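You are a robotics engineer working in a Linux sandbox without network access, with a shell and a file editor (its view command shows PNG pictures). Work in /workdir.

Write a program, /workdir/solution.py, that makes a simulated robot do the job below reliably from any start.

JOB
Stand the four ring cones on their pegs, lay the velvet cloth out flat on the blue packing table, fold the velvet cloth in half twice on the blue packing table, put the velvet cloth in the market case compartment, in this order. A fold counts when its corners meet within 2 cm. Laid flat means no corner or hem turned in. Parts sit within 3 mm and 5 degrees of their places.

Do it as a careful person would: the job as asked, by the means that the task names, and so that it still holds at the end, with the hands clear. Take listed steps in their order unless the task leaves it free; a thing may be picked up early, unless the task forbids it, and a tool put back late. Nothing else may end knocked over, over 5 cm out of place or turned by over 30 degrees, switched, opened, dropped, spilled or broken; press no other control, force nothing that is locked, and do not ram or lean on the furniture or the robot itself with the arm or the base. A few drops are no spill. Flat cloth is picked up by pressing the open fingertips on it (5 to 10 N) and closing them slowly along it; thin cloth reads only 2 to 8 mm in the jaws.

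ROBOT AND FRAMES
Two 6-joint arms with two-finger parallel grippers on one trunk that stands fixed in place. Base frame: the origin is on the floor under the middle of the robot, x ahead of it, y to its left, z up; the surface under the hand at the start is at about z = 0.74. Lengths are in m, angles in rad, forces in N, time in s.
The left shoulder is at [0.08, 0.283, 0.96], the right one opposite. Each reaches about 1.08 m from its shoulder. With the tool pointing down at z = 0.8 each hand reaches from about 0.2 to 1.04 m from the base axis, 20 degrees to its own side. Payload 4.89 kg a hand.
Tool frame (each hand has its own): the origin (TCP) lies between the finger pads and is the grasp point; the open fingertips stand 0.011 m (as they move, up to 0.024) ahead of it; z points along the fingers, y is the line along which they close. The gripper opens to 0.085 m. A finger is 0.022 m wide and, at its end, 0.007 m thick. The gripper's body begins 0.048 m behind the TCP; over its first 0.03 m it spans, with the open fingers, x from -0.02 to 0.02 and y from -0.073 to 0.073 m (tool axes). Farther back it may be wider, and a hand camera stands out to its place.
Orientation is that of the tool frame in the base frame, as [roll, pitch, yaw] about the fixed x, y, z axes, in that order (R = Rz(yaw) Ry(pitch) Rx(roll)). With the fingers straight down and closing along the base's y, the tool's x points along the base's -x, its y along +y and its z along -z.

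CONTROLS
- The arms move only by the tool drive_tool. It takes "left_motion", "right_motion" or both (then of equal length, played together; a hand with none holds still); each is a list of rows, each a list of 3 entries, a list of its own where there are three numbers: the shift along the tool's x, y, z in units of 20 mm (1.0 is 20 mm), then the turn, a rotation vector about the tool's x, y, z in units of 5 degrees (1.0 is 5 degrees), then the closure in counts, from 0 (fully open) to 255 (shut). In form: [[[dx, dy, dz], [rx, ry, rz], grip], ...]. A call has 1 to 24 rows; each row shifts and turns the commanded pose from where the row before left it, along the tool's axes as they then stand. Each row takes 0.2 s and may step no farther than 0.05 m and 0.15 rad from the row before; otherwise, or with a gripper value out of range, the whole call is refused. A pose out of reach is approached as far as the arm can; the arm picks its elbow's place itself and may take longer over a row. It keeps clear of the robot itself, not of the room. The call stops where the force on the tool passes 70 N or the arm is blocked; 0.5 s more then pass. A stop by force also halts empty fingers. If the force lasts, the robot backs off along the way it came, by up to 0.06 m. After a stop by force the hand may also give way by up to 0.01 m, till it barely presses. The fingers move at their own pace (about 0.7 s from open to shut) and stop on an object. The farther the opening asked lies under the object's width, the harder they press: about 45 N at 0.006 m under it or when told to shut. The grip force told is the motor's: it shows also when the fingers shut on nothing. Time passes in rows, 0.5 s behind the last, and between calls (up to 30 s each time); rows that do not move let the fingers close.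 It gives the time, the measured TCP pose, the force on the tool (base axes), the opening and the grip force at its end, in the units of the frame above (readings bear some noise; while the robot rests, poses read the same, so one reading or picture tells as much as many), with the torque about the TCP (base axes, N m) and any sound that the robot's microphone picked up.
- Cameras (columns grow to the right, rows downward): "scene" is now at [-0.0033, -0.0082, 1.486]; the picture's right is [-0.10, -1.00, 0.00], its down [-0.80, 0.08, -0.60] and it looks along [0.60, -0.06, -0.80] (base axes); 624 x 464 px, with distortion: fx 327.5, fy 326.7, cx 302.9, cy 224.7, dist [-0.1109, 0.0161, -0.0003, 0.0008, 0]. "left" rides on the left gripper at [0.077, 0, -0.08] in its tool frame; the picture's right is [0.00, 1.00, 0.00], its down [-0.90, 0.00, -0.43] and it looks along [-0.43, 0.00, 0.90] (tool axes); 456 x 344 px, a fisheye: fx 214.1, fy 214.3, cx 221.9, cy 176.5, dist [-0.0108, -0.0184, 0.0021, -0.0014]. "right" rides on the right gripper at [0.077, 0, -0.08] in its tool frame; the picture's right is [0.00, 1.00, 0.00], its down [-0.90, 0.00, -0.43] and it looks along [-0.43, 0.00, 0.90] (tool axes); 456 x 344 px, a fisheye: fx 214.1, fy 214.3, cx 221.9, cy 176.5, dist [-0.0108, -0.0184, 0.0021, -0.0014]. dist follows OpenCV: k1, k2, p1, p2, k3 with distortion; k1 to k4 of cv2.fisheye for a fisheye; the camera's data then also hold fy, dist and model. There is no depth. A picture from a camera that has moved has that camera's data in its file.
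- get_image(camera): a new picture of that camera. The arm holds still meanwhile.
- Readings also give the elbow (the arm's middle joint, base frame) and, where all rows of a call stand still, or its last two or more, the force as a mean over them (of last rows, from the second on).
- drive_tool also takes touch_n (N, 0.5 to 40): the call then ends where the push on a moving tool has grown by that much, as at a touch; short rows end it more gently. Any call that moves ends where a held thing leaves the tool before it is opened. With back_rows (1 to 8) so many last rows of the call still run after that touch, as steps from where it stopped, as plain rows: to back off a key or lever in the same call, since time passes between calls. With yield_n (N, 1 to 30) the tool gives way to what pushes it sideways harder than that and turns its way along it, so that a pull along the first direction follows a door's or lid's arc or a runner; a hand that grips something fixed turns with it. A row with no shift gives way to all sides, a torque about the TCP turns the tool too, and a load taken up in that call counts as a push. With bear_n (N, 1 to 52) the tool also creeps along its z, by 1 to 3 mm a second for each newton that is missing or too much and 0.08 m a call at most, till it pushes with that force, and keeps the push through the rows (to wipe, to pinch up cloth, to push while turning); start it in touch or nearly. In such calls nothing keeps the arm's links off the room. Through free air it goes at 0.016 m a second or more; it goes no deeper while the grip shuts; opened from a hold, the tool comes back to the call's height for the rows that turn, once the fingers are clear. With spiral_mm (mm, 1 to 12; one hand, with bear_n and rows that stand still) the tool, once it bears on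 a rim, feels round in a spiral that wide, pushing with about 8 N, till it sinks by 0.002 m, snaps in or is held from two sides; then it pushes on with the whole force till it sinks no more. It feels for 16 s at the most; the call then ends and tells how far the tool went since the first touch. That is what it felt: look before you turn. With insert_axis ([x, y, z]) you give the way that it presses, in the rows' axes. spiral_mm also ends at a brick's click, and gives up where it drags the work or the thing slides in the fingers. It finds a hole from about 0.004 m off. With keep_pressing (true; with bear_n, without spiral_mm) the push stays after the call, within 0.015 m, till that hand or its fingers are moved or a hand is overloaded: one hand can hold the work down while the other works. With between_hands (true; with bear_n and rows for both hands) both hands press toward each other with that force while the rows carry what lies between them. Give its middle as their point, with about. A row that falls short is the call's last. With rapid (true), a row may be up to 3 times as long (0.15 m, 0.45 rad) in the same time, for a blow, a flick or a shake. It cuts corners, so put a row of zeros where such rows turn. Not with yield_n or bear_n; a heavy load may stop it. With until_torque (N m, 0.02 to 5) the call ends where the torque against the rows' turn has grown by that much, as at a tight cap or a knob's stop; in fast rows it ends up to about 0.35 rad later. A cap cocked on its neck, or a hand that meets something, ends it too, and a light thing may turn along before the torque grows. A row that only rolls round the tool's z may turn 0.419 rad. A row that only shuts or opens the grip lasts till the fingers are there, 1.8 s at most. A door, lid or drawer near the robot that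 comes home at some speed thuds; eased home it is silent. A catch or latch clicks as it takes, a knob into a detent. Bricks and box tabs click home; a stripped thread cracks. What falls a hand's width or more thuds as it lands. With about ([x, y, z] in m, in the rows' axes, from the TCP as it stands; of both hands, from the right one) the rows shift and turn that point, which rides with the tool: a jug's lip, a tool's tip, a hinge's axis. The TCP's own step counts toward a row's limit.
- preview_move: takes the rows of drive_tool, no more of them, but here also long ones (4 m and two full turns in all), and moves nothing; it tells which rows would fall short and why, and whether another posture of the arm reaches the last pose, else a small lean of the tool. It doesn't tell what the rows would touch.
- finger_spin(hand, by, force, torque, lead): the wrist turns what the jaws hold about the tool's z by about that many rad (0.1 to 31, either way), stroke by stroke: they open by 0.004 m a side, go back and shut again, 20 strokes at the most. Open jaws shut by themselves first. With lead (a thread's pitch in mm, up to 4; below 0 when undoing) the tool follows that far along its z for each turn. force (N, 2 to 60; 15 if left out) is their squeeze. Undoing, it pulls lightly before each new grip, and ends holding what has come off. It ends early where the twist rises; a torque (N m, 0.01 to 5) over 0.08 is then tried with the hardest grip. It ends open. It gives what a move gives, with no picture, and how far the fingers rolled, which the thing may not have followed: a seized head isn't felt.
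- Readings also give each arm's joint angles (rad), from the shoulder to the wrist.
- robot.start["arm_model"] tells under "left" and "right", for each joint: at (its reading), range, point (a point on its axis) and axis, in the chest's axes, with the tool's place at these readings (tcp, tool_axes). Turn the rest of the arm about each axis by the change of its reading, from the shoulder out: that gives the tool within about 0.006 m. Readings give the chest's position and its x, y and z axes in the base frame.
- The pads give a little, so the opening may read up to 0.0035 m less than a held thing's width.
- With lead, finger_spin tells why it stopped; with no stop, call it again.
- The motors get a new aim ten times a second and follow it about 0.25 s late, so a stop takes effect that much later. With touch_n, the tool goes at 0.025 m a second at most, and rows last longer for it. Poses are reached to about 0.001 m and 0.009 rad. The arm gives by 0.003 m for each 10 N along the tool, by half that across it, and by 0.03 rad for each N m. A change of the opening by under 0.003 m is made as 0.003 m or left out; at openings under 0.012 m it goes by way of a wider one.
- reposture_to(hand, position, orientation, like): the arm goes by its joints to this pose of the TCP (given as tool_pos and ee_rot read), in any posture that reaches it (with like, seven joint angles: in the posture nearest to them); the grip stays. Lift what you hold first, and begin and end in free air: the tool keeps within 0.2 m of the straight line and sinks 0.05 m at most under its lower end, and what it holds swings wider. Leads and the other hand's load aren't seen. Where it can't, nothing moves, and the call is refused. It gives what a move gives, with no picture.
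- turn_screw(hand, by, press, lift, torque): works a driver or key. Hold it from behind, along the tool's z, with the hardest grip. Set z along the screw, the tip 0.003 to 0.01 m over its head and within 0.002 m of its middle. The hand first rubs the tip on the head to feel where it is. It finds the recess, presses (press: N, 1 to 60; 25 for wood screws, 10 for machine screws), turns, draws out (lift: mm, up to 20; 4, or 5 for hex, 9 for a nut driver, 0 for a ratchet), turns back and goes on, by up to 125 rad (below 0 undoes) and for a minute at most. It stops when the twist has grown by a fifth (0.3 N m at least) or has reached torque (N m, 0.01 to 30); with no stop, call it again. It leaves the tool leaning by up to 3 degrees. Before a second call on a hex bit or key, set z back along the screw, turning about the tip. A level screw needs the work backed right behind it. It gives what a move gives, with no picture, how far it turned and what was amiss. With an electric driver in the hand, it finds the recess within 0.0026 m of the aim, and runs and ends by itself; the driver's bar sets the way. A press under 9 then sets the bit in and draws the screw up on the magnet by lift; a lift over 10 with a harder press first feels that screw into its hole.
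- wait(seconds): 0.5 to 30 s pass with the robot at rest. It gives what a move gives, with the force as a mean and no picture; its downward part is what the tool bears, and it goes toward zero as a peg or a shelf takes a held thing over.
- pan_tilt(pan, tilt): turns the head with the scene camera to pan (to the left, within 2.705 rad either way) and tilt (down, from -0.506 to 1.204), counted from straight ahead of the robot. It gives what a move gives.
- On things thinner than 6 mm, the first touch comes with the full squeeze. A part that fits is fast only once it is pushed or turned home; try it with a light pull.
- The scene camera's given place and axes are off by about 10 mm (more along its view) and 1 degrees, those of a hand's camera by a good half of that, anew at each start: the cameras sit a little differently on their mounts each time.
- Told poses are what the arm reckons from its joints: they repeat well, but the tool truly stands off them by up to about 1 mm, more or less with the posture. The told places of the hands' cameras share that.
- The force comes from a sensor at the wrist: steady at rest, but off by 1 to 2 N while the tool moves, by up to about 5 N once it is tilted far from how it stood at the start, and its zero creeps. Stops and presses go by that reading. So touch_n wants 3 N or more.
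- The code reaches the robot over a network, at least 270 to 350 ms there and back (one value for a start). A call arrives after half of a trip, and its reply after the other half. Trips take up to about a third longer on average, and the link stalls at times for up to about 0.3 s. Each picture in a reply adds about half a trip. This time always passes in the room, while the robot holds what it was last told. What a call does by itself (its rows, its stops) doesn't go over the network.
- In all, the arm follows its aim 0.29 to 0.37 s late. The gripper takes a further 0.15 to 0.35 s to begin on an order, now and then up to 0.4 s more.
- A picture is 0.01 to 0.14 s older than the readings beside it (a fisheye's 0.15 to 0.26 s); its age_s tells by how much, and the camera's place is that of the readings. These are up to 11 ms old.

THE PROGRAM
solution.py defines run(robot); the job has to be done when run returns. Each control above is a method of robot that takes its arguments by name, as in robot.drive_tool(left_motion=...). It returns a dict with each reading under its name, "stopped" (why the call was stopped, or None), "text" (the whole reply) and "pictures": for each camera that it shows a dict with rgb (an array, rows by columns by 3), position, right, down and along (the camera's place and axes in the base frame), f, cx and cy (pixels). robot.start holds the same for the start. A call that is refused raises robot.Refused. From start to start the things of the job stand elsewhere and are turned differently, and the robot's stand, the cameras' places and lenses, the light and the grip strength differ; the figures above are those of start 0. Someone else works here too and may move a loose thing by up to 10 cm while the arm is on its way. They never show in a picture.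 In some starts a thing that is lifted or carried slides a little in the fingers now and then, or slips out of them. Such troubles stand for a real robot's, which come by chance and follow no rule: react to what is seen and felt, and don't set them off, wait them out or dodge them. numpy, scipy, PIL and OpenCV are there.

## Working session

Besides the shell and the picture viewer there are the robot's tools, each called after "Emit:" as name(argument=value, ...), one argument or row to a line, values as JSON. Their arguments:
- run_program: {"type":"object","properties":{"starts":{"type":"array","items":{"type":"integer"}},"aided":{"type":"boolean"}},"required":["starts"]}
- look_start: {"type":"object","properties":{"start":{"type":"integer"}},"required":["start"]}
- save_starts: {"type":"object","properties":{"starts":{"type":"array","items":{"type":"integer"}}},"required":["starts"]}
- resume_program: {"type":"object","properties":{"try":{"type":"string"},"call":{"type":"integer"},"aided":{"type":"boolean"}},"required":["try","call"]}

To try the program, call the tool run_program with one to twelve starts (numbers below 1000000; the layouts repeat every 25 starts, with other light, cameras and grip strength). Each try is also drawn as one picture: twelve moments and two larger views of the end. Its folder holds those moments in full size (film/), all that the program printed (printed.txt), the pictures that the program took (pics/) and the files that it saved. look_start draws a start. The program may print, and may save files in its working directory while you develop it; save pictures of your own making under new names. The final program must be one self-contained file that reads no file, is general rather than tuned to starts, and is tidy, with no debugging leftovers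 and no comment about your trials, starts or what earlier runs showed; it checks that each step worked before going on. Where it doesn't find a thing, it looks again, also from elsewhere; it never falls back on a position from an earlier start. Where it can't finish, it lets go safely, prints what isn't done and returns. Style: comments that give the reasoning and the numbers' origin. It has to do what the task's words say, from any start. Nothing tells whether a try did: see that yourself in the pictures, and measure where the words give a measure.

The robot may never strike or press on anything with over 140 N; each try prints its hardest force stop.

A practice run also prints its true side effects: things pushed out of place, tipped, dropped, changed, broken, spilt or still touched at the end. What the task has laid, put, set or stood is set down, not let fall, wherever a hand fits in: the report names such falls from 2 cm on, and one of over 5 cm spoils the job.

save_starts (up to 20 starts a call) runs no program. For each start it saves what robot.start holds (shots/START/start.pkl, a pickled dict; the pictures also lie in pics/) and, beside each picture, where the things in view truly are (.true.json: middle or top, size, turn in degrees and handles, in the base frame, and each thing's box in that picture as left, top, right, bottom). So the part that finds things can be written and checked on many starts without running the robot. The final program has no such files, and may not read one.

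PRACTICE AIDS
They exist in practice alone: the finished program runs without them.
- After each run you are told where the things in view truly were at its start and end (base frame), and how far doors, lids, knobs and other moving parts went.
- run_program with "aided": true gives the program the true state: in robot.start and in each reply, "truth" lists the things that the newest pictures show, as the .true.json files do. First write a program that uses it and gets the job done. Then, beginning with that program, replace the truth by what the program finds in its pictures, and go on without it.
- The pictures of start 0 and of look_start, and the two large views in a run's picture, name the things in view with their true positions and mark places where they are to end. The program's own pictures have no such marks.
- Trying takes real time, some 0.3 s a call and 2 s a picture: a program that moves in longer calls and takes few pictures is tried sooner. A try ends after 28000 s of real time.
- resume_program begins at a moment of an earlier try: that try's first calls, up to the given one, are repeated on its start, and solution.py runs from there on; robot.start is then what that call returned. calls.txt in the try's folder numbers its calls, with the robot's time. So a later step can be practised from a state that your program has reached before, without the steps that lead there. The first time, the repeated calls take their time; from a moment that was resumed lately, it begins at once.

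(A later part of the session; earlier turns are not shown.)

```bash
cd /workdir; cat src/d_cloth.py
```

```text
class ClothMoves:
    """The ways of handling the cloth that the steps below are made of."""
    PRESS, STEADY = 7, 4           # within the 5 to 10 N that pick up cloth; enough to drag it
    LAYER = 0.003                  # height that each layer adds
    EMPTY = 0.0012                 # jaws that read less hold nothing; two layers read 0.0024

    def __init__(self, bench):
        self.bench, self.arms, self.table = bench, bench.arms, bench.table
        self.seen = None

    def expect(self, x, y):
        """Say round which place on the table the next look should search first."""
        self.seen = Cloth(self.table.point(x + np.array([-1, 1, 1, -1, -1]) * 0.1, y + np.array([-1, -1, 1, 1, -1]) * 0.1))

    def find(self, z=TOP + LAYER, aside=0.0):
        """The cloth's whole outline: from above its last place, else from farther off."""
        for wide in ((0.55, 0.0), (0.2, 0.0), (0.55, -0.2), (0.75, 0.0), (0.2, -0.2)):
            for near in (True, False):
                if near and self.seen is None:
                    continue
                place = (*wide, 0.42)
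                if near:
                    x, y = self.table.local(self.seen.points).T
                    place = ((x.min() + x.max()) / 2 + aside, y.max(), 0.33)
                view = self.bench.look_from_front(*place)
                self.seen, whole = find_cloth(view, self.table, z)
                if whole and (near or wide[0] == 0.2):
                    return self.seen
        raise Unfinished("the cloth wasn't found")

    def make_sure(self, cloth, near):
        if not cloth.agrees_with(self.bench.picture(), near):
            raise Mishap("the cloth is no longer where it was")

    def handy(self, p, yaw):
        """Of the two upright attitudes that close across `yaw`, the one easier on the left wrist."""
        plane = azimuth("left", Pose(p, down(yaw)))
        return yaw if abs(wrap(yaw - plane)) < np.pi / 2 else yaw + np.pi

    def press(self, hands, force):
        """Let the hands creep down till each of them bears on the cloth."""
        for _ in range(5):
            self.arms.hold(hands, rows=6, bear_n=force)
            if min(self.arms.force(hand)[2] for hand in hands) > 0.7 * force:
                return
        raise Mishap("the fingertips didn't meet the cloth")

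    def pinch(self, cloth, poses, rows):
        """Press the hands on the cloth and close them. Quick fingers would pull it askew."""
        arms, hands = self.arms, list(poses)
        self.bench.travel(**{hand: raised(pose, 0.06) for hand, pose in poses.items()})
        self.make_sure(cloth, poses["left"].p)
        arms.move({hand: [raised(pose, 0.004)] for hand, pose in poses.items()}, step=0.02)
        self.press(hands, self.PRESS)
        arms.hold(hands, 0.011, rows=rows, bear_n=self.PRESS)
        arms.hold(hands, SHUT, rows=2)       # shutting under the press would give a weak grip
        if min(arms.opening(hand) for hand in hands) < self.EMPTY:
            raise Mishap("a hand has no cloth")

    def pair(self):
        """The middle between the hands, and the way from the right hand to the left."""
        left, right = (self.arms.pose(hand).p for hand in HANDS)
        return (left + right) / 2, at_height(left - right, 0)

    def carry(self, across, way, **options):
        """Lead the hands' middle through the points of `way`, as one body whose line from the right
        hand to the left lies along `across`."""
        middle, span = self.pair()
        spin = wrap(heading_of(across) - heading_of(span))
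        shares = np.linspace(0, 1, 2 + int(abs(spin) / 0.1))[1:]
        stages = [(middle + share * (way[0] - middle), turn(UP * spin * share)) for share in shares]
        stages += [(p, turn(UP * spin)) for p in way[1:]]
        poses = {hand: self.arms.pose(hand) for hand in HANDS}
        self.arms.move({hand: [Pose(p + Q @ (pose.p - middle), Q @ pose.R) for p, Q in stages]
                        for hand, pose in poses.items()}, **options)

    def drag(self, cloth, grip, axis, spin, way):
        """Press the open left hand on the cloth at `grip`, with its fingertips in line with `axis`.
        Slide the cloth through the points of `way`, turning it by `spin` on the first leg. Velvet
        slides more easily on the table than on itself, so folds stay as they are."""
        arms = self.arms
        yaw = self.handy(grip, heading_of(axis) - np.pi / 2 + spin / 2) - spin / 2
        start = Pose(at_height(grip, TOP + 0.006 + tip_length(0.066)), down(yaw), 0.066)
        self.bench.travel(left=raised(start, 0.06))
        self.make_sure(cloth, grip + 0.07 * np.cross(UP, axis))
        arms.move({"left": [start]}, step=0.015)
        self.press(["left"], self.STEADY)
        z = arms.pose("left").p[2]
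        arms.move({"left": [Pose(at_height(p, z), down(yaw + spin)) for p in way]}, step=0.012, bear_n=self.STEADY)
        arms.lift(["left"], 0.05, step=0.02)

    def edgewise(self, frame, x, y, z, pitch, width=None):
        """The hand with its fingertips at a place in `frame`, pointing to the rear and `pitch`
        degrees down, and its jaws one above the other."""
        rear = frame.heading - np.pi / 2
        R = down(frame.heading, np.radians(90 - pitch), rear)
        return Pose(frame.point(x, y, TOP + z) - TIP_SHUT * R[:, 2], R, width)

    def set_down(self):
        """After a mishap, lay down what a hand still holds instead of letting it fall."""
        arms, table = self.arms, self.table
        for _ in range(3):
            try:
                holding = [hand for hand in HANDS if arms.width[hand] < 0.002 and arms.opening(hand) > self.EMPTY]
                if holding:
                    middle = np.mean([arms.pose(hand).p for hand in HANDS], axis=0)
                    over = table.point(*self.FLAT_AT, middle[2])
                    way = [over, at_height(over + 0.3 * (middle[2] - TOP) * table.y, TOP + 0.04)]
                    if len(holding) == 2:
                        self.carry(self.pair()[1], way, step=0.03)
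                break
            except Mishap:
                continue
        self.bench.free_hands()


class ClothWork(ClothMoves):
    """Steps two to four: lay the cloth out, fold it twice, put it into the compartment.

    The cloth is laid out in the table's near corner, the only part that both hands reach well. The
    case and the cones' board are slid aside for that, and back at the end. The table's front edge
    serves twice: cloth that is drawn on over it comes to lie straight, and cloth that juts out over
    it can be taken by its faces, with all its layers and without a crease."""
    FLAT_AT = (0.162, -0.168)      # middle of the laid-out cloth, 15 and 20 mm inside the edges
    # Nearer than this along the front edge, a level left hand would bring its wrist into the trunk.
    EDGE_X = 0.5
    BITE_Y = RIM + 0.0025          # the fingertips stay just clear of the table's edge
    # The case begins this far along the table while the heap, just beyond it, is picked up; and
    # this far, clear of the folded cloth at the edge, from then on.
    CASE_FIRST, CASE_LATER = 0.29, 0.645
    # At a corner both fingertips just land on the cloth, so that they take no other layer with it.
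    CORNER_INSIDE, CORNER_WIDTH = 0.022, 0.046
    RIDGE = (0.03, 0.044, 6)
    OFF, SLACK, OFF2, LOW, ORDER = 0.058, 0.012, 0.042, 10, 'A'

    def __init__(self, bench):
        super().__init__(bench)
        self.case_home = self.board_home = None
        self.open_side = None      # the way in which the hems of the first fold face

    def run(self):
        self.case_home = self.bench.near_wall()
        self.lay_flat()
        self.first_fold(self.find())
        self.second_fold(self.find())
        self.stow(self.find(TOP + 3 * self.LAYER))
        self.tidy()
        self.find(TOP + WALL + 3 * self.LAYER)

    def lay_flat(self):
        strokes = 0
        for _ in range(24):
            try:
                cloth = self.find()
                points, outward, short = cloth.shortfalls(CLOTH_SIDE, CLOTH_SIDE)
                if self.table.local(cloth.points)[:, 1].max() > RIM / 2:
                    self.draw_on()
                    strokes = 0
                elif cloth.area < 0.85 * CLOTH_SIDE ** 2 or (strokes >= 4 and short.max() > 0.014):
                    self.drape(cloth)
                elif strokes == 0:
                    # Pinching creases a corner, and a curl of 45 degrees hardly shows from above.
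                    for side in (1, -1):
                        front = np.argmax(points @ (side * self.table.x + self.table.y))
                        self.smooth(points[front], outward[front], short[front])
                    strokes = 1
                elif short.max() > 0.014:
                    worst = np.argmax(short)
                    self.smooth(points[worst], outward[worst], short[worst])
                    strokes += 1
                else:
                    return
            except Mishap as mishap:
                print("laying out, trying again:", mishap)
                self.set_down()
        raise Unfinished("the cloth isn't laid flat")

    def smooth(self, point, outward, short):
        """Stroke outward, just clear of the cloth, so as to turn back what is turned over; a flap
        reaches twice as far in as the outline stays behind. Pressing alone leaves the crease in the
        velvet, so the fingers then raise a low ridge, which bends it the other way, and undo it."""
        width = 0.044
        R = down(self.handy(point, heading_of(outward) + np.pi / 2))
        start, end = (fingertips_at(point - (inside + width / 2) * outward + self.LAYER * UP, R, width)
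                      for inside in (2 * max(short, 0.007) + 0.03, 0.0105))
        self.bench.travel(left=raised(start, 0.03))
        self.arms.move({"left": [start, end]}, step=0.008)
        self.arms.hold(["left"], rows=6, bear_n=5)
        for opening in (0.026, width):
            self.arms.hold(["left"], opening, rows=4, bear_n=5)
        self.arms.lift(["left"], 0.04, step=0.02)

    def free_corners(self, cloth):
        """Two corners that may share a hem, the one for the left hand first. A bump of the heap
        looks like a corner too, but moves against the table when seen from elsewhere."""
        other = self.find(aside=0.2 if self.table.local(cloth.middle)[0] < 0.45 else -0.2)
        scored = []
        for corner in cloth.corners():
            near = cloth.points[np.linalg.norm(cloth.points - corner.point, axis=1) < 0.02]
            moved = np.mean([abs(other.depth(point)) for point in near])
            # Velvet shows every slope as a change of sheen, so a flat corner is even in colour.
            side = np.cross(UP, corner.inward)
            patch = np.array([corner.point + inside * corner.inward + share * (inside - 0.006) * side
                              for inside in np.arange(0.009, 0.026, 0.002) for share in np.linspace(-0.7, 0.7, 7)])
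            uneven = min(seen.view.at(seen.view.bright, patch).std() for seen in (cloth, other))
            scored.append((abs(corner.angle - np.pi / 2) + min(1.0, moved / 0.009) ** 2 + uneven, corner))
        pairs = []
        for (doubt, left), (other_doubt, right) in itertools.permutations(scored, 2):
            span = np.linalg.norm(left.point - right.point)
            if 0.15 < span < CLOTH_SIDE + 0.01 and (left.point - right.point) @ level(1.2) > 0:
                pairs.append((doubt + other_doubt - 2 * span, left, right))
        return [pair[1:] for pair in sorted(pairs, key=lambda pair: pair[0])]

    def corner_pinch(self, hand, corner, obstacles):
        """The best pose for pinching a corner, or None. The hand leans only about the line of its
        jaws, so that both fingertips press; closing along the corner's diagonal is the cleanest."""
        spot = at_height(corner.point + self.CORNER_INSIDE * corner.inward, TOP)
        options = []
        for yaw in np.radians(np.arange(0, 360, 6)):
            for lean in np.arange(0, 0.7, 0.02):
                pose = fingertips_at(spot, down(yaw, lean), self.CORNER_WIDTH)
                if reaches(hand, pose) and reaches(hand, raised(pose, 0.06)):
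                    room = min(clearance(raised(pose, up), obstacles) for up in (0.002, 0.05))
                    if room > -0.003 and self.bench.off_the_wall(hand, pose):
                        turned = abs(wrap(yaw - azimuth(hand, pose)))
                        options.append((40 * min(room, 0.015) + 0.3 * abs(pose.R[:, 1] @ corner.inward)
                                        - lean - 0.1 * turned, pose))
                    break
        return max(options, key=lambda option: option[0])[1] if options else None

    def drape(self, cloth):
        """Lift the cloth by two corners so that it hangs open, and lay it over the front edge. The
        pinched corners are let go beyond the edge, where they fall open by themselves."""
        bench, arms, table = self.bench, self.arms, self.table
        if table.local(cloth.middle)[0] > bench.near_wall():
            bench.slide_case(self.CASE_FIRST)
            cloth = self.find()
        else:
            self.make_room()
        obstacles = bench.obstacles(bench.seated_cones())
        for corners in self.free_corners(cloth):
            left = self.corner_pinch("left", corners[0], obstacles)
            right = left and self.corner_pinch("right", corners[1], np.vstack([obstacles, hand_balls(left)]))
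            if right:
                break
        else:
            raise Mishap("no two corners are within reach")
        self.pinch(cloth, {"left": left, "right": right}, 4)

        middle, span = self.pair()
        yaws = {hand: attitude(hand, arms.pose(hand))[2] for hand in HANDS}
        # Once the cloth hangs, each corner is turned as it would lie in the flat cloth: with its
        # diagonal 45 degrees off the hem, to the side where the rest of the cloth lay.
        body = np.sign(np.cross(span, cloth.middle - middle)[2]) * np.pi / 4
        twists = {"left": wrap(heading_of(-span) - body - heading_of(corners[0].inward)),
                  "right": wrap(heading_of(span) + body - heading_of(corners[1].inward))}

        def held(p, across, spread, twisted=True):
            swing = wrap(heading_of(across) - heading_of(span))
            return [leaning(hand, p + side * spread / 2 * unit(across), yaws[hand] + swing + twisted * twists[hand])
                    for hand, side in zip(HANDS, (1, -1))]

        def lead(pairs, **options):
            return arms.move(dict(zip(HANDS, zip(*pairs))), **options)

        start = min(np.linalg.norm(span), 0.2)       # each pinch takes up to 40 mm of the hem
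        x = min(self.FLAT_AT[0], bench.near_wall() - 0.165)
        over = table.point(x, -0.28, 1.13)           # the hanging cloth clears the cones
        toward = at_height(over - middle, 0)
        rise = [at_height(middle + min(1.0, drawn / np.linalg.norm(toward)) * toward, z)
                for drawn, z in ((0.012, 0.83), (0.07, 0.98), (0.17, 1.12))]
        lead([held(p, span, start, p is rise[-1]) for p in rise], step=0.03)
        lead([held(over, table.x, start)], step=0.03)
        lead([held(over, table.x, CLOTH_SIDE - 0.04)], step=0.002, touch_n=6)
        spread = np.linalg.norm(self.pair()[1])
        way = [table.point(x, y, z) for y, z in ((-0.3, 1.03), (-0.22, 0.985), (-0.1, 0.89), (0.0, 0.8), (0.045, 0.772))]
        if spread < 0.205:
            way = way[:2] + [table.point(x, -0.1, 0.87), table.point(x, -0.03, 0.775)]
        lead([held(p, table.x, spread) for p in way], step=0.03)
        arms.hold(HANDS, 0.05)
        arms.lift(HANDS, 0.1, step=0.03)
        bench.park_right()
        self.expect(x, -0.1)

    def make_room(self):
        bench = self.bench
        bench.slide_case(self.CASE_LATER)
        board = bench.find_board()
        if board is None:
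            return
        ends = np.meshgrid(np.linspace(-1, 1, 26) * BOARD_LENGTH / 2, np.array([-1, 1]) * BOARD_WIDTH / 2)
        x, y = self.table.local(board.point(*ends)).reshape(-1, 2).T
        # Clear of the folded strip that is slid along the front edge, and of the laid-out cloth.
        back = max(0.0, y.max() + CLOTH_SIDE - 0.012)
        beside = y - back > self.FLAT_AT[1] - CLOTH_SIDE / 2 - 0.01
        along = max(0.0, self.FLAT_AT[0] + CLOTH_SIDE / 2 + 0.025 - x[beside].min(initial=1.0))
        if back > 0.006 or along > 0.012:
            self.board_home = self.board_home or board
            bench.slide_board(board, along * self.table.x - back * self.table.y)

    def draw_on(self):
        """Two shut hands press on the rear corners and draw the hanging part onto the table."""
        bench, arms, table = self.bench, self.arms, self.table
        self.make_room()
        cloth = self.find()
        left, right = (cloth.points[np.argmax(cloth.points @ (side * table.x - table.y))] for side in (1, -1))
        across = unit(left - right)
        inward = 0.02 * np.cross(UP, across)
        heading = heading_of(across)
        poses = {"left": fingertips_at(left - 0.03 * across + inward, down(heading - np.pi / 2), SHUT),
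                 "right": fingertips_at(right + 0.03 * across + inward, down(heading), SHUT)}
        bench.travel(**{hand: raised(pose, 0.04) for hand, pose in poses.items()})
        arms.move({hand: [raised(pose, 0.002)] for hand, pose in poses.items()}, step=0.015)
        self.press(HANDS, self.STEADY)
        goal = table.point(self.FLAT_AT[0], self.FLAT_AT[1] - CLOTH_SIDE / 2 + 0.02, self.pair()[0][2])
        self.carry(table.x, [goal], step=0.012, bear_n=self.STEADY)
        arms.lift(HANDS, 0.05, step=0.02)
        bench.park_right()

    def first_fold(self, cloth):
        """Lift the cloth along its middle line, so that the halves hang together; then hang it
        beyond the table's front edge and draw it back on."""
        arms, table = self.arms, self.table
        inside, width, rows = self.RIDGE
        a, b, c, d = cloth.hems(table.y if self.ORDER == 'A' else -table.x)
        left, right = (a + d) / 2, (b + c) / 2
        across = unit(left - right)
        self.shear = (a + b - c - d) @ across / 2
        self.pinch(cloth, {"left": fingertips_at(left - inside * across, down(heading_of(-across)), width),
                           "right": fingertips_at(right + inside * across, down(heading_of(across)), width)}, rows)
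        middle, span = self.pair()
        self.carry(span, [middle + 0.03 * UP, middle + 0.155 * UP], step=0.02)
        x = table.local(middle)[0]
        self.carry(table.x, [table.point(x, y, z) for y, z in ((0.04, 0.915), (0.04, 0.785), (0.0, 0.775), (-0.18, 0.772))],
                   step=0.02)
        # The finger that follows brushes the pinched ridge down.
        arms.hold(HANDS, 0.04)
        self.carry(table.x, [table.point(x, -0.21, z) for z in (0.782, 0.85)], step=0.02)
        self.bench.park_right()
        self.open_side = table.y

    def bring_to_edge(self, cloth, end, jut, inside):
        """Slide the folded cloth till its end that faces `end` juts out over the front edge, with
        EDGE_X lying `inside` its open side. Returns the cloth as seen there, and its middle."""
        table = self.table
        a, b, c, d = cloth.hems(end)
        half = np.linalg.norm(a + b - c - d) / 4
        aside = (CLOTH_SIDE / 4 - inside) * np.sign(np.cross(end, self.open_side)[2])
        goal = table.point(self.EDGE_X + aside, RIM + jut - half)
        for _ in range(4):
            # What juts out droops, so the cloth is located by its other end.
            axis = unit(a + b - c - d)
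            middle = (c + d) / 2 + half * axis
            spin = wrap(heading_of(table.y) - heading_of(axis))
            x, y = table.local(middle)
            if abs(spin) < 0.045 and np.all(np.abs(table.local(goal) - (x, y)) < (0.008, 0.004)):
                return cloth, middle
            # It is turned first, where its corners clear the case and stay on the table.
            room = table.point(min(x, self.EDGE_X - 0.03), min(table.local(goal)[1], -0.115))
            self.drag(cloth, middle, axis, spin, [room, goal] if abs(spin) > 0.2 else [goal])
            self.open_side = turn(UP * spin) @ self.open_side
            self.expect(*table.local(goal))
            cloth = self.find(cloth.middle[2])
            a, b, c, d = cloth.hems(table.y)
        raise Mishap("the cloth didn't slide to the table's edge")

    def take_at_edge(self, layers):
        """Close the level left hand on what juts out over the front edge. The jaws go round the
        drooping cloth, and come up to its own level as they close."""
        arms, table = self.arms, self.table
        width, z = 0.034 + layers * self.LAYER, layers * 0.0012 - 0.005
        self.bench.travel(left=self.edgewise(table, self.EDGE_X, self.BITE_Y + 0.02, 0.1, 70, width))
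        arms.move({"left": [self.edgewise(table, self.EDGE_X, self.BITE_Y + 0.04, z, 5)]}, step=0.03)
        arms.move({"left": [self.edgewise(table, self.EDGE_X, self.BITE_Y, z, 5)]}, step=0.01, touch_n=5)
        arms.move({"left": [raised(arms.pose("left"), 0.004)._replace(width=0.014)]}, rows=4)
        arms.hold(["left"], SHUT)
        if arms.opening("left") < self.EMPTY:
            raise Mishap("the jaws missed the cloth at the edge")

    def second_fold(self, cloth):
        """Turn the folded cloth so that one end juts out, and carry that end over to the other."""
        arms, table = self.arms, self.table
        cloth, middle = self.bring_to_edge(cloth, np.cross(UP, self.open_side) * (1 if self.ORDER == 'B' else -1), 0.021, self.OFF)
        self.ends = -table.y
        crease = table.local(middle)[1]
        self.take_at_edge(2)
        # The cloth bends 11 mm ahead of the fingertips, which is 0.118 from the crease.
        ahead, radius = 0.011, 0.118

        def held(y, z, most):       # the hand leans back as far as it can reach, up to `most`
            for pitch in range(int(most), 0, -1):
                pose = drawn_back(self.edgewise(table, self.EDGE_X, crease + y, self.LAYER + z, pitch), ahead)
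                if reaches("left", pose):
                    return pose
            raise Mishap("the fold is out of reach")

        # On the way up the end is kept slack and turned upright early; a taut one would pull the
        # lower half along. On the way down it is nearly taut, so that the crease comes to the middle.
        up = [held((radius ** 1.35 - z ** 1.35) ** (1 / 1.35), z, min(90, 5 + 85 * z / 0.05))
              for z in np.r_[np.linspace(0.008, 0.11, 12), radius - 0.003, radius]]
        over = [held(-(radius - self.SLACK) * np.sin(angle), radius * np.cos(angle) + 0.003 * angle, 90 + min(45, np.degrees(angle)))
                for angle in np.radians(np.arange(5, 76, 5))]
        arms.move({"left": up}, step=0.02)
        arms.move({"left": over}, step=0.02)
        arms.hold(["left"], 0.03, rows=2)
        here = arms.pose("left")
        tips = here.p + TIP_SHUT * here.R[:, 2]
        y, z = table.local(tips)[1] - 0.035, tips[2] - TOP
        arms.move({"left": [self.edgewise(table, self.EDGE_X, y, z - 0.005, 100)]}, step=0.008)
        arms.move({"left": [self.edgewise(table, self.EDGE_X, y, z + 0.05, 90)]}, step=0.02)
        self.expect(self.EDGE_X, crease - CLOTH_SIDE / 4)

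    def stow(self, cloth):
        """Take the folded cloth by its four hems, which keeps them together, and lay it into the
        compartment the same way up."""
        bench, arms, table = self.bench, self.arms, self.table
        cloth, middle = self.bring_to_edge(cloth, self.ends, 0.024, self.OFF2)
        bench.find_case_again()
        self.take_at_edge(4)
        radius, obstacles = 0.122, bench.obstacles(bench.seated_cones())    # from the fingertips to the crease

        def arc(frame, x, y, z, degrees):
            """The jaws stay as level as the case's wall allows. Tilted ones would shift the layers
            against each other, by the angle times the layers' distance."""
            angle = np.radians(degrees)
            for pitch in range(5, 90):
                pose = self.edgewise(frame, x, y + radius * np.cos(angle), z + radius * np.sin(angle), pitch, 0.02)
                if frame is table or clearance(pose, obstacles) > 0.003:
                    break
            return pose._replace(width=None)

        # From 0.18 m the crease hangs 25 mm above the case's walls. The cloth goes a little toward
        # the divider, to leave room for the fingers that pull the case.
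        x = COMPARTMENT_X + 0.008 + self.EDGE_X - table.local(middle)[0]
        arms.move({"left": [arc(table, self.EDGE_X, self.BITE_Y - radius, 0.005, degrees) for degrees in range(5, 91, 5)]
                   + [arc(table, self.EDGE_X, -0.11, 0.06, 90)]}, step=0.015)
        arms.move({"left": [arc(bench.case, x, -0.083, z, 90) for z in (0.06, 0.01)]}, step=0.02)
        # The crease lands first and is drawn along by 15 mm, which keeps the layers taut.
        arms.move({"left": [arc(bench.case, x, -0.083 + 0.015 * (90 - degrees) / 70, 0.01, degrees)
                            for degrees in range(85, self.LOW - 1, -5)]}, step=0.012)
        arms.hold(["left"], 0.02, rows=2)
        here = arms.pose("left")
        arms.move({"left": [drawn_back(here, 0.03), raised(drawn_back(here, 0.04), 0.05)]}, step=0.01)
        self.expect(*table.local(bench.case.point(COMPARTMENT_X, 0.0)))
        self.find(TOP + WALL + 3 * self.LAYER)

    def tidy(self):
        bench = self.bench
        board = self.board_home and bench.find_board()
        if board:
            bench.slide_board(board, self.board_home.origin - board.origin)
        bench.find_case_again()
        bench.slide_case(self.case_home)
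        self.expect(*self.table.local(bench.case.point(COMPARTMENT_X, 0.0)))
```

```bash
cd /workdir; cat src/a_core.py src/c_job.py src/z_run.py
```

```text
"""Ring cones onto their pegs; velvet cloth laid flat, folded twice and put into the case.

The left hand's camera does all the looking. It is first calibrated on the case, whose size is
known, and every place used afterwards is measured in its pictures. Lengths are in m, angles in
rad, forces in N.
"""
import itertools
from collections import namedtuple

import cv2
import numpy as np
from scipy.ndimage import gaussian_filter1d, map_coordinates
from scipy.optimize import least_squares, minimize
from scipy.spatial.transform import Rotation

# ---------------------------------------------------------------- the robot (from its data sheet)
HANDS = ("left", "right")
ARM_BASE = {"left": np.array([0.06, 0.42, 0.96]), "right": np.array([0.06, -0.42, 0.96])}
SIDE_OFFSET, WRIST_OFFSET, TOOL_LENGTH = 0.134, 0.100, 0.242   # link lengths in arm_model
MAX_STRETCH = 0.806          # upper arm and forearm are 0.817 long; the elbow may not straighten
MAX_ROLL = np.radians(165)   # the last joint ends at 175 degrees
OPEN, SHUT = 0.085, 0.0
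TIP_OPEN, TIP_SHUT = 0.011, 0.024      # fingertips ahead of the TCP
FINGER_HALF_WIDTH = 0.011
CAMERA_AT = np.array([0.077, 0.0, -0.08])
CAMERA_PITCH = 0.445         # the hand camera looks this far off the fingers' direction

# ---------------------------------------------------------------- the things (measured sizes)
TOP = 0.74                   # table top
RIM = 0.010                  # white edging round its blue field
CASE_LENGTH, CASE_WIDTH, CASE_HEIGHT, WALL = 0.28, 0.22, 0.032, 0.006
DIVIDER_X, COMPARTMENT_X = 0.059, -0.039     # from the case's middle, toward the pegs
PEG_X, PEG_PITCH, PEG_HEIGHT = 0.098, 0.052, 0.016
BOARD_LENGTH, BOARD_WIDTH, BOARD_HEIGHT = 0.25, 0.056, 0.006
CONE_RADIUS, CONE_HEIGHT = 0.015, 0.080
CONE_PROFILE = np.array([[0.000, 0.0145], [0.032, 0.0150], [0.034, 0.0120], [0.046, 0.0110],
                         [0.048, 0.0085], [0.080, 0.0045]])   # height, radius
CLOTH_SIDE = 0.295

UP = np.array([0.0, 0.0, 1.0])
Pose = namedtuple("Pose", "p R width", defaults=[None])   # width None: the jaws stay as they are


class Mishap(Exception):
    """A move went wrong in a way that a new look and a new attempt can mend."""


class Unfinished(Exception):
    """The job can't be carried further."""


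def unit(v):
    return np.asarray(v, float) / np.linalg.norm(v)


def level(heading):
    return np.array([np.cos(heading), np.sin(heading), 0.0])


def heading_of(v):
    return np.arctan2(v[1], v[0])


def wrap(angle):
    return (angle + np.pi) % (2 * np.pi) - np.pi


def at_height(p, z):
    return np.array([p[0], p[1], z])


def turn(rotation_vector):
    return Rotation.from_rotvec(rotation_vector).as_matrix()


def down(yaw, lean=0.0, toward=None):
    """Fingers down, closing across the heading `yaw`, with the camera behind them on that heading.
    The fingertips swing out by `lean` toward the heading `toward` (left out: toward `yaw`)."""
    swing = np.cross(level(yaw if toward is None else toward), UP) * lean
    return turn(swing) @ turn(UP * yaw) @ np.diag([-1.0, 1.0, -1.0])


def azimuth(hand, pose):
    """Heading of the arm's plane, which passes beside the wrist by the side offset."""
    wrist = pose.p - TOOL_LENGTH * pose.R[:, 2] - ARM_BASE[hand]
    skew = np.arcsin(min(1.0, SIDE_OFFSET / np.hypot(wrist[0], wrist[1])))
    return heading_of(wrist) + (skew if hand == "left" else -skew)


def reaches(hand, pose):
    """Whether the elbow and the last joint allow this pose."""
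    z = pose.R[:, 2]
    normal = np.cross(UP, level(azimuth(hand, pose)))
    link = unit(np.cross(z, normal))
    inward = -normal if hand == "left" else normal
    span = pose.p - TOOL_LENGTH * z - WRIST_OFFSET * link - SIDE_OFFSET * inward - ARM_BASE[hand]
    return np.linalg.norm(span) < MAX_STRETCH and -link @ pose.R[:, 0] > np.cos(MAX_ROLL)


def leaning(hand, p, yaw, width=None):
    """The pose at p that is as upright as the arm's reach allows."""
    outward = heading_of(p - ARM_BASE[hand])
    for lean in np.arange(0.0, 1.0, 0.02):
        pose = Pose(p, down(yaw, lean, outward), width)
        if reaches(hand, pose):
            return pose
    raise Mishap("a place is out of reach")


def attitude(hand, pose):
    """Tilt (a level rotation vector) and yaw of a pose. The yaw is counted round the arm's own
    plane, so that blending two attitudes never turns the wrist through its end stop."""
    z = pose.R[:, 2]
    axis = np.cross(-UP, z)
    tilt = axis / max(np.linalg.norm(axis), 1e-9) * np.arctan2(np.linalg.norm(axis), -z[2])
    yaw = heading_of(-(turn(-tilt) @ pose.R)[:, 0])
    plane = azimuth(hand, pose)
    return np.array([tilt[0], tilt[1], plane + wrap(yaw - plane)])


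def raised(pose, by):
    return pose._replace(p=pose.p + UP * by)


def fingertips_at(spot, R, width):
    """The pose that brings the lowest edge of the shut fingertips to `spot`."""
    edge = -np.clip(5 * R[2, 0], -1, 1) * FINGER_HALF_WIDTH * R[:, 0]
    return Pose(spot - TIP_SHUT * R[:, 2] - edge, R, width)


def tip_length(width):
    """The fingertips swing on an arc: most of their advance comes early in the closing."""
    return TIP_SHUT - (TIP_SHUT - TIP_OPEN) * (width / OPEN) ** 3


def hand_boxes(width):
    """The hand as boxes (middle, half sizes) in the tool frame, fingers first."""
    tip, boxes = tip_length(width), []
    for side in (1, -1):
        boxes.append(([0, side * (width / 2 + 0.005), tip - 0.02], [FINGER_HALF_WIDTH, 0.005, 0.02]))
    for side in (1, -1):
        boxes.append(([0, side * (width / 2 + 0.014), tip - 0.05], [0.017, 0.014, 0.014]))
    boxes += [([0, 0, -0.075], [0.02, 0.052 + width / 4, 0.027]),      # knuckles
              ([-0.012, 0, -0.15], [0.052, 0.04, 0.06]),               # body with its plug
              ([0, 0, -0.25], [0.055, 0.055, 0.06]),                   # wrist
              (CAMERA_AT + [0.007, 0, -0.014], [0.021, 0.021, 0.021])]
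    return np.array(boxes)


BOX_CORNERS = np.array([[x, y, z] for x in (-1, 1) for y in (-1, 1) for z in (-1, 1)])


def clearance(pose, obstacles):
    """Least gap between the hand and balls (x, y, z, radius), or, fingers apart, the table."""
    boxes = hand_boxes(pose.width)
    local = (obstacles[:, :3] - pose.p) @ pose.R
    outside = np.maximum(np.abs(local[None] - boxes[:, None, 0]) - boxes[:, None, 1], 0.0)
    corners = boxes[2:, None, 0] + boxes[2:, None, 1] * BOX_CORNERS
    lowest = pose.p[2] + (corners @ pose.R[2]).min()
    return min((np.linalg.norm(outside, axis=2) - obstacles[:, 3]).min(), lowest - TOP)


def hand_balls(pose):
    """A hand as an obstacle to the other one."""
    boxes = hand_boxes(pose.width)
    return np.c_[pose.p + boxes[:, 0] @ pose.R.T, boxes[:, 1].max(1)]


class Arms:
    """Turns poses in the base frame into the rows of drive_tool and keeps the last readings."""
    MAX_ROWS, MAX_TURN = 24, 0.14

    def __init__(self, robot):
        self.robot, self.now = robot, robot.start
        self.width = {hand: min(OPEN, self.opening(hand)) for hand in HANDS}

    def pose(self, hand):
        R = Rotation.from_euler("xyz", self.now[hand + "_ee_rot"]).as_matrix()
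        return Pose(np.array(self.now[hand + "_tool_pos"]), R)

    def opening(self, hand):
        return self.now[hand + "_opening"]

    def force(self, hand):
        return np.array(self.now[hand + "_ft_force"])

    def move(self, ways, step=0.045, rows=1, **options):
        """Lead each hand through its list of poses; two hands pass theirs at the same time.
        Each leg takes at least `rows` rows. Returns why a call stopped, if it ended by feel."""
        state = {hand: self.pose(hand)._replace(width=self.width[hand]) for hand in ways}
        plan = {hand: [] for hand in ways}
        for goals in zip(*ways.values()):
            legs = {}
            for hand, goal in zip(ways, goals):
                if goal.width is None:
                    goal = goal._replace(width=state[hand].width)
                legs[hand] = (state[hand], goal, attitude(hand, state[hand]), attitude(hand, goal))
                state[hand] = goal
            count = max(max(np.linalg.norm(b.p - a.p) / step, np.linalg.norm(tb - ta) / self.MAX_TURN)
                        for a, b, ta, tb in legs.values())
            count = max(rows, int(np.ceil(count)))
            for hand, (a, b, ta, tb) in legs.items():
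                R = a.R
                for share in np.arange(1, count + 1) / count:
                    t = ta + (tb - ta) * share
                    after = turn([t[0], t[1], 0.0]) @ down(t[2])
                    plan[hand].append((R.T @ (b.p - a.p) / count, Rotation.from_matrix(R.T @ after).as_rotvec(),
                                       a.width + (b.width - a.width) * share))
                    R = after
        return self.play(plan, **options)

    def hold(self, hands, width=None, rows=1, **options):
        """Rows that stand still while the jaws go to `width` at an even pace."""
        plan = {}
        for hand in hands:
            start = self.width[hand]
            widths = np.linspace(start, start if width is None else width, rows + 1)[1:]
            plan[hand] = [(np.zeros(3), np.zeros(3), w) for w in widths]
        return self.play(plan, **options)

    def play(self, plan, **options):
        by_feel = "touch_n" in options or "spiral_mm" in options
        for first in range(0, len(next(iter(plan.values()))), self.MAX_ROWS):
            motions = {}
            for hand, rows in plan.items():
                rows = rows[first:first + self.MAX_ROWS]
                motions[hand + "_motion"] = [[(shift / 0.02).tolist(), (np.degrees(spin) / 5).tolist(),
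                                              float(np.clip(255 * (1 - width / OPEN), 0, 255))]
                                             for shift, spin, width in rows]
                self.width[hand] = rows[-1][2]
            self.now = self.robot.drive_tool(**motions, **options)
            stopped = self.now["stopped"]
            if stopped and by_feel and "left the tool" not in stopped and "its limit" not in stopped:
                return stopped
            if stopped:
                raise Mishap(stopped)
            if "out of reach" in self.now["text"]:      # a row that falls short ends its call
                raise Mishap("a pose was out of reach")
        return None

    def lift(self, hands, by, **options):
        return self.move({hand: [raised(self.pose(hand), by)] for hand in hands}, **options)


# ---------------------------------------------------------------- the job
class Bench:
    """What is known of the table and the case, and the moves that all steps share."""
    TRAVEL_Z = 0.95          # fingertips 0.1 above the cones' tips
    # Out of the left arm's way, over the right arm's own column and well off the wall.
    PARKED = Pose(np.array([0.28, -0.27, 1.05]), down(np.pi / 4), OPEN)

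    def __init__(self, robot):
        self.robot, self.arms = robot, Arms(robot)
        self.mount = np.zeros(6)
        self.table = self.case = None

    def travel(self, **goals):
        """Bring hands to their poses; all but a small step goes over what stands on the table."""
        here = {hand: self.arms.pose(hand) for hand in goals}
        ways = {hand: [goal] for hand, goal in goals.items()}
        if any(np.linalg.norm((goal.p - here[hand].p)[:2]) > 0.03 or goal.R[:, 0] @ here[hand].R[:, 0] < 0.9
               for hand, goal in goals.items()):
            for poses in (goals, here):
                if any(pose.p[2] < self.TRAVEL_Z for pose in poses.values()):
                    ways = {hand: [self.overhead(hand, poses[hand])] + way for hand, way in ways.items()}
        self.arms.move(ways, step=0.05)

    def overhead(self, hand, pose):
        """The pose at travelling height, drawn toward the shoulder as far as reach demands."""
        inward = unit(at_height(ARM_BASE[hand] - pose.p, 0))
        for back in np.arange(0, 0.2, 0.01):
            above = pose._replace(p=at_height(pose.p + back * inward, max(pose.p[2], self.TRAVEL_Z)))
            if reaches(hand, above):
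                break
        return above

    def park_right(self):
        self.travel(right=self.PARKED)

    def picture(self):
        hand = self.arms.pose("left")._replace(width=self.arms.opening("left"))
        return View(self.robot.get_image(camera="left")["pictures"]["left"], hand, self.mount)

    def look(self, eye, yaw, pitch=0.0, width=OPEN):
        """A picture from `eye`, straight down or pitched toward `yaw`. The hand hides what lies
        more than some 15 degrees toward `yaw`, so the eye belongs on that side of a thing."""
        inward = unit(at_height(ARM_BASE["left"] - eye, 0))
        for back in np.arange(0, 0.4, 0.01):
            for twist in (0.0, -0.2, -0.4):
                R = down(yaw + twist, pitch - CAMERA_PITCH)
                pose = Pose(eye + back * inward - R @ CAMERA_AT, R, width)
                if reaches("left", pose):
                    self.travel(left=pose)
                    return self.picture()
        raise Mishap("no place to look from")

    def look_from_front(self, x, y, height, width=OPEN):
        return self.look(self.table.point(x, y, TOP + height), self.table.heading + np.pi / 2, width=width)

    def set_up(self):
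        """Find the table and the case, and learn how the camera really sits on the hand."""
        self.park_right()
        # From 0.45 m up the fisheye takes in about 1.2 m of the room ahead of the robot.
        for x, y, yaw in ((0.55, 0.2, 2.3), (0.6, 0.1, -0.5), (0.45, 0.4, 1.5), (0.5, -0.05, 0.5)):
            view = self.look(np.array([x, y, TOP + 0.45]), yaw)
            self.table = find_table(view)
            case = self.table and find_case(view, self.table)
            if case and self.calibrate(view, case):
                return
        raise Unfinished("the table and the case weren't found")

    def calibrate(self, overview, case):
        """Views from opposite sides, near and far, upright and pitched tell a shift of the camera
        from a turn of it, and both from the case's own place."""
        views = [overview]
        for side, offset, height, pitch in ((np.pi / 2, 0.07, 0.25, 0.0), (0.0, -0.05, 0.22, CAMERA_PITCH),
                                            (-np.pi / 2, -0.03, 0.2, CAMERA_PITCH), (-np.pi / 2, 0.07, 0.3, 0.0)):
            yaw = case.heading + side
            views.append(self.look(case.point(0, 0, TOP + height) + offset * level(yaw), yaw, pitch))
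        case, mount = fit_case(views, case, np.zeros(6))
        if case is None:
            return False
        self.case, self.mount = case, mount
        self.table = fit_table(views, self.table)
        return self.table is not None

    def find_case_again(self, width=OPEN):
        """Measure the case anew, since it is loose; returns the picture."""
        x = self.table.local(self.case.origin)[0]
        for shift, height in ((0.03, 0.3), (0.0, 0.42), (-0.15, 0.42), (0.15, 0.42)):
            view = self.look_from_front(x + shift, -0.03, height, width)
            case = find_case(view, self.table, self.case.heading)
            case = case and fit_case([view], case)[0]
            if case:
                self.case = case
                return view
        raise Unfinished("the case wasn't found again")

    def case_is_in_place(self):
        """Whether a picture from where the hand is shows the case's walls where they were."""
        case = fit_case([self.picture()], self.case, agreeing=15)[0]
        return case is not None and np.linalg.norm(peg_places(case) - peg_places(self.case), axis=1).max() < 0.005

    def in_case(self, point):
        return bool(np.all(np.abs(self.case.local(point)) < np.array([CASE_LENGTH, CASE_WIDTH]) / 2))

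    def seated_cones(self):
        return [Cone(peg, UP) for peg in peg_places(self.case)]

    def near_wall(self):
        """How far along the table the case begins."""
        return self.table.local(self.case.point(-CASE_LENGTH / 2, np.array([-1, 1]) * CASE_WIDTH / 2))[:, 0].min()

    def slide_case(self, goal):
        """Slide the case along the table till it begins at `goal`. Both open fingertips bear on its
        end wall, from outside or from inside, and so keep it from turning."""
        for _ in range(4):
            shift = goal - self.near_wall()
            if abs(shift) < 0.008:
                return
            way = np.sign(shift) * self.table.x
            face = -CASE_LENGTH / 2 + (-FINGER_HALF_WIDTH if shift > 0 else WALL + FINGER_HALF_WIDTH)
            touch = self.case.point(face, 0, TOP + 0.02 + TIP_OPEN)
            start, end = (Pose(touch + way * along, down(self.case.heading), OPEN) for along in (-0.007, abs(shift)))
            self.travel(left=raised(start, 0.045))
            if self.arms.move({"left": [start]}, step=0.01, touch_n=6) is None:
                self.arms.move({"left": [end]}, step=0.012)
                self.arms.move({"left": [end._replace(p=end.p - 0.01 * way)]})
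                self.case = Frame(*(self.case.origin + abs(shift) * way)[:2], self.case.heading)
            self.find_case_again()
        raise Mishap("the case didn't slide to its place")

    def find_board(self):
        for x, y in ((0.4, -0.22), (0.25, -0.2), (0.55, -0.25)):
            board = find_board(self.look_from_front(x, y, 0.33), self.table)
            if board:
                return board
        return None

    def slide_board(self, board, shift):
        """Take the board's near end by its edges and slide it; returns where it is then."""
        width = BOARD_WIDTH + 0.016
        grip = Pose(board.point(0.03 - BOARD_LENGTH / 2, 0, TOP + 0.001 + tip_length(BOARD_WIDTH)),
                    down(board.heading), width)
        self.travel(left=raised(grip, 0.03))
        if self.arms.move({"left": [grip]}, step=0.01, touch_n=5):
            raise Mishap("the fingers met something beside the board")
        self.arms.hold(["left"], SHUT)
        if abs(self.arms.opening("left") - BOARD_WIDTH) > 0.006:
            raise Mishap("the jaws didn't close on the board")
        self.arms.move({"left": [Pose(grip.p + shift, grip.R)]}, step=0.015)
        self.arms.hold(["left"], width)
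        return Frame(*(board.origin + shift)[:2], board.heading)

    def obstacles(self, cones=()):
        """The case's walls and pegs, the given cones and the room's wall, as balls (x, y, z, radius)."""
        long, short = np.linspace(-0.137, 0.137, 56), np.linspace(-0.107, 0.107, 44)
        z = TOP + CASE_HEIGHT - WALL / 2
        walls = ([self.case.point(long, np.full(56, y), z) for y in (short[0], short[-1])]
                 + [self.case.point(np.full(44, x), short, z) for x in (long[0], DIVIDER_X, long[-1])])
        balls = [np.c_[points, np.full(len(points), WALL / 2)] for points in walls]
        balls.append(np.c_[peg_places(self.case) + (PEG_HEIGHT - 0.005) * UP, np.full(4, 0.005)])
        heights = np.linspace(0.008, CONE_HEIGHT - 0.004, 10)
        for cone in cones:
            balls.append(np.c_[cone.foot + heights[:, None] * cone.axis, np.interp(heights, *CONE_PROFILE.T) + 0.001])
        x, z = np.meshgrid(np.arange(0, 1.0, 0.04), TOP + np.arange(0, 0.4, 0.04))
        balls.append(np.c_[self.table.point(x.ravel(), -Table.DEPTH - 0.1, z.ravel()), np.full(x.size, 0.09)])
        return np.vstack(balls)

    def off_the_wall(self, hand, pose):
        """The right arm's forearm and elbow run 0.19 m outside its wrist, along the room's wall."""
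        wrist = pose.p - TOOL_LENGTH * pose.R[:, 2]
        return hand == "left" or self.table.local(wrist)[1] > 0.19 - Table.DEPTH - RIM

    def free_hands(self):
        """After a mishap: open both hands where they are and draw them up."""
        def draw_up():
            self.arms.move({hand: [self.overhead(hand, self.arms.pose(hand))] for hand in HANDS})

        def let_go():
            self.arms.play({hand: [(np.zeros(3), np.zeros(3), max(0.046, min(OPEN, self.arms.opening(hand) + 0.012)))]
                            for hand in HANDS})

        for action in (let_go, draw_up, self.park_right):
            for _ in range(3):      # a loss from the fingers stops the next call as well
                try:
                    action()
                    break
                except Mishap:
                    continue


def run(robot):
    bench = Bench(robot)
    bench.set_up()
    ConeWork(bench).run()
    ClothWork(bench).run()
```

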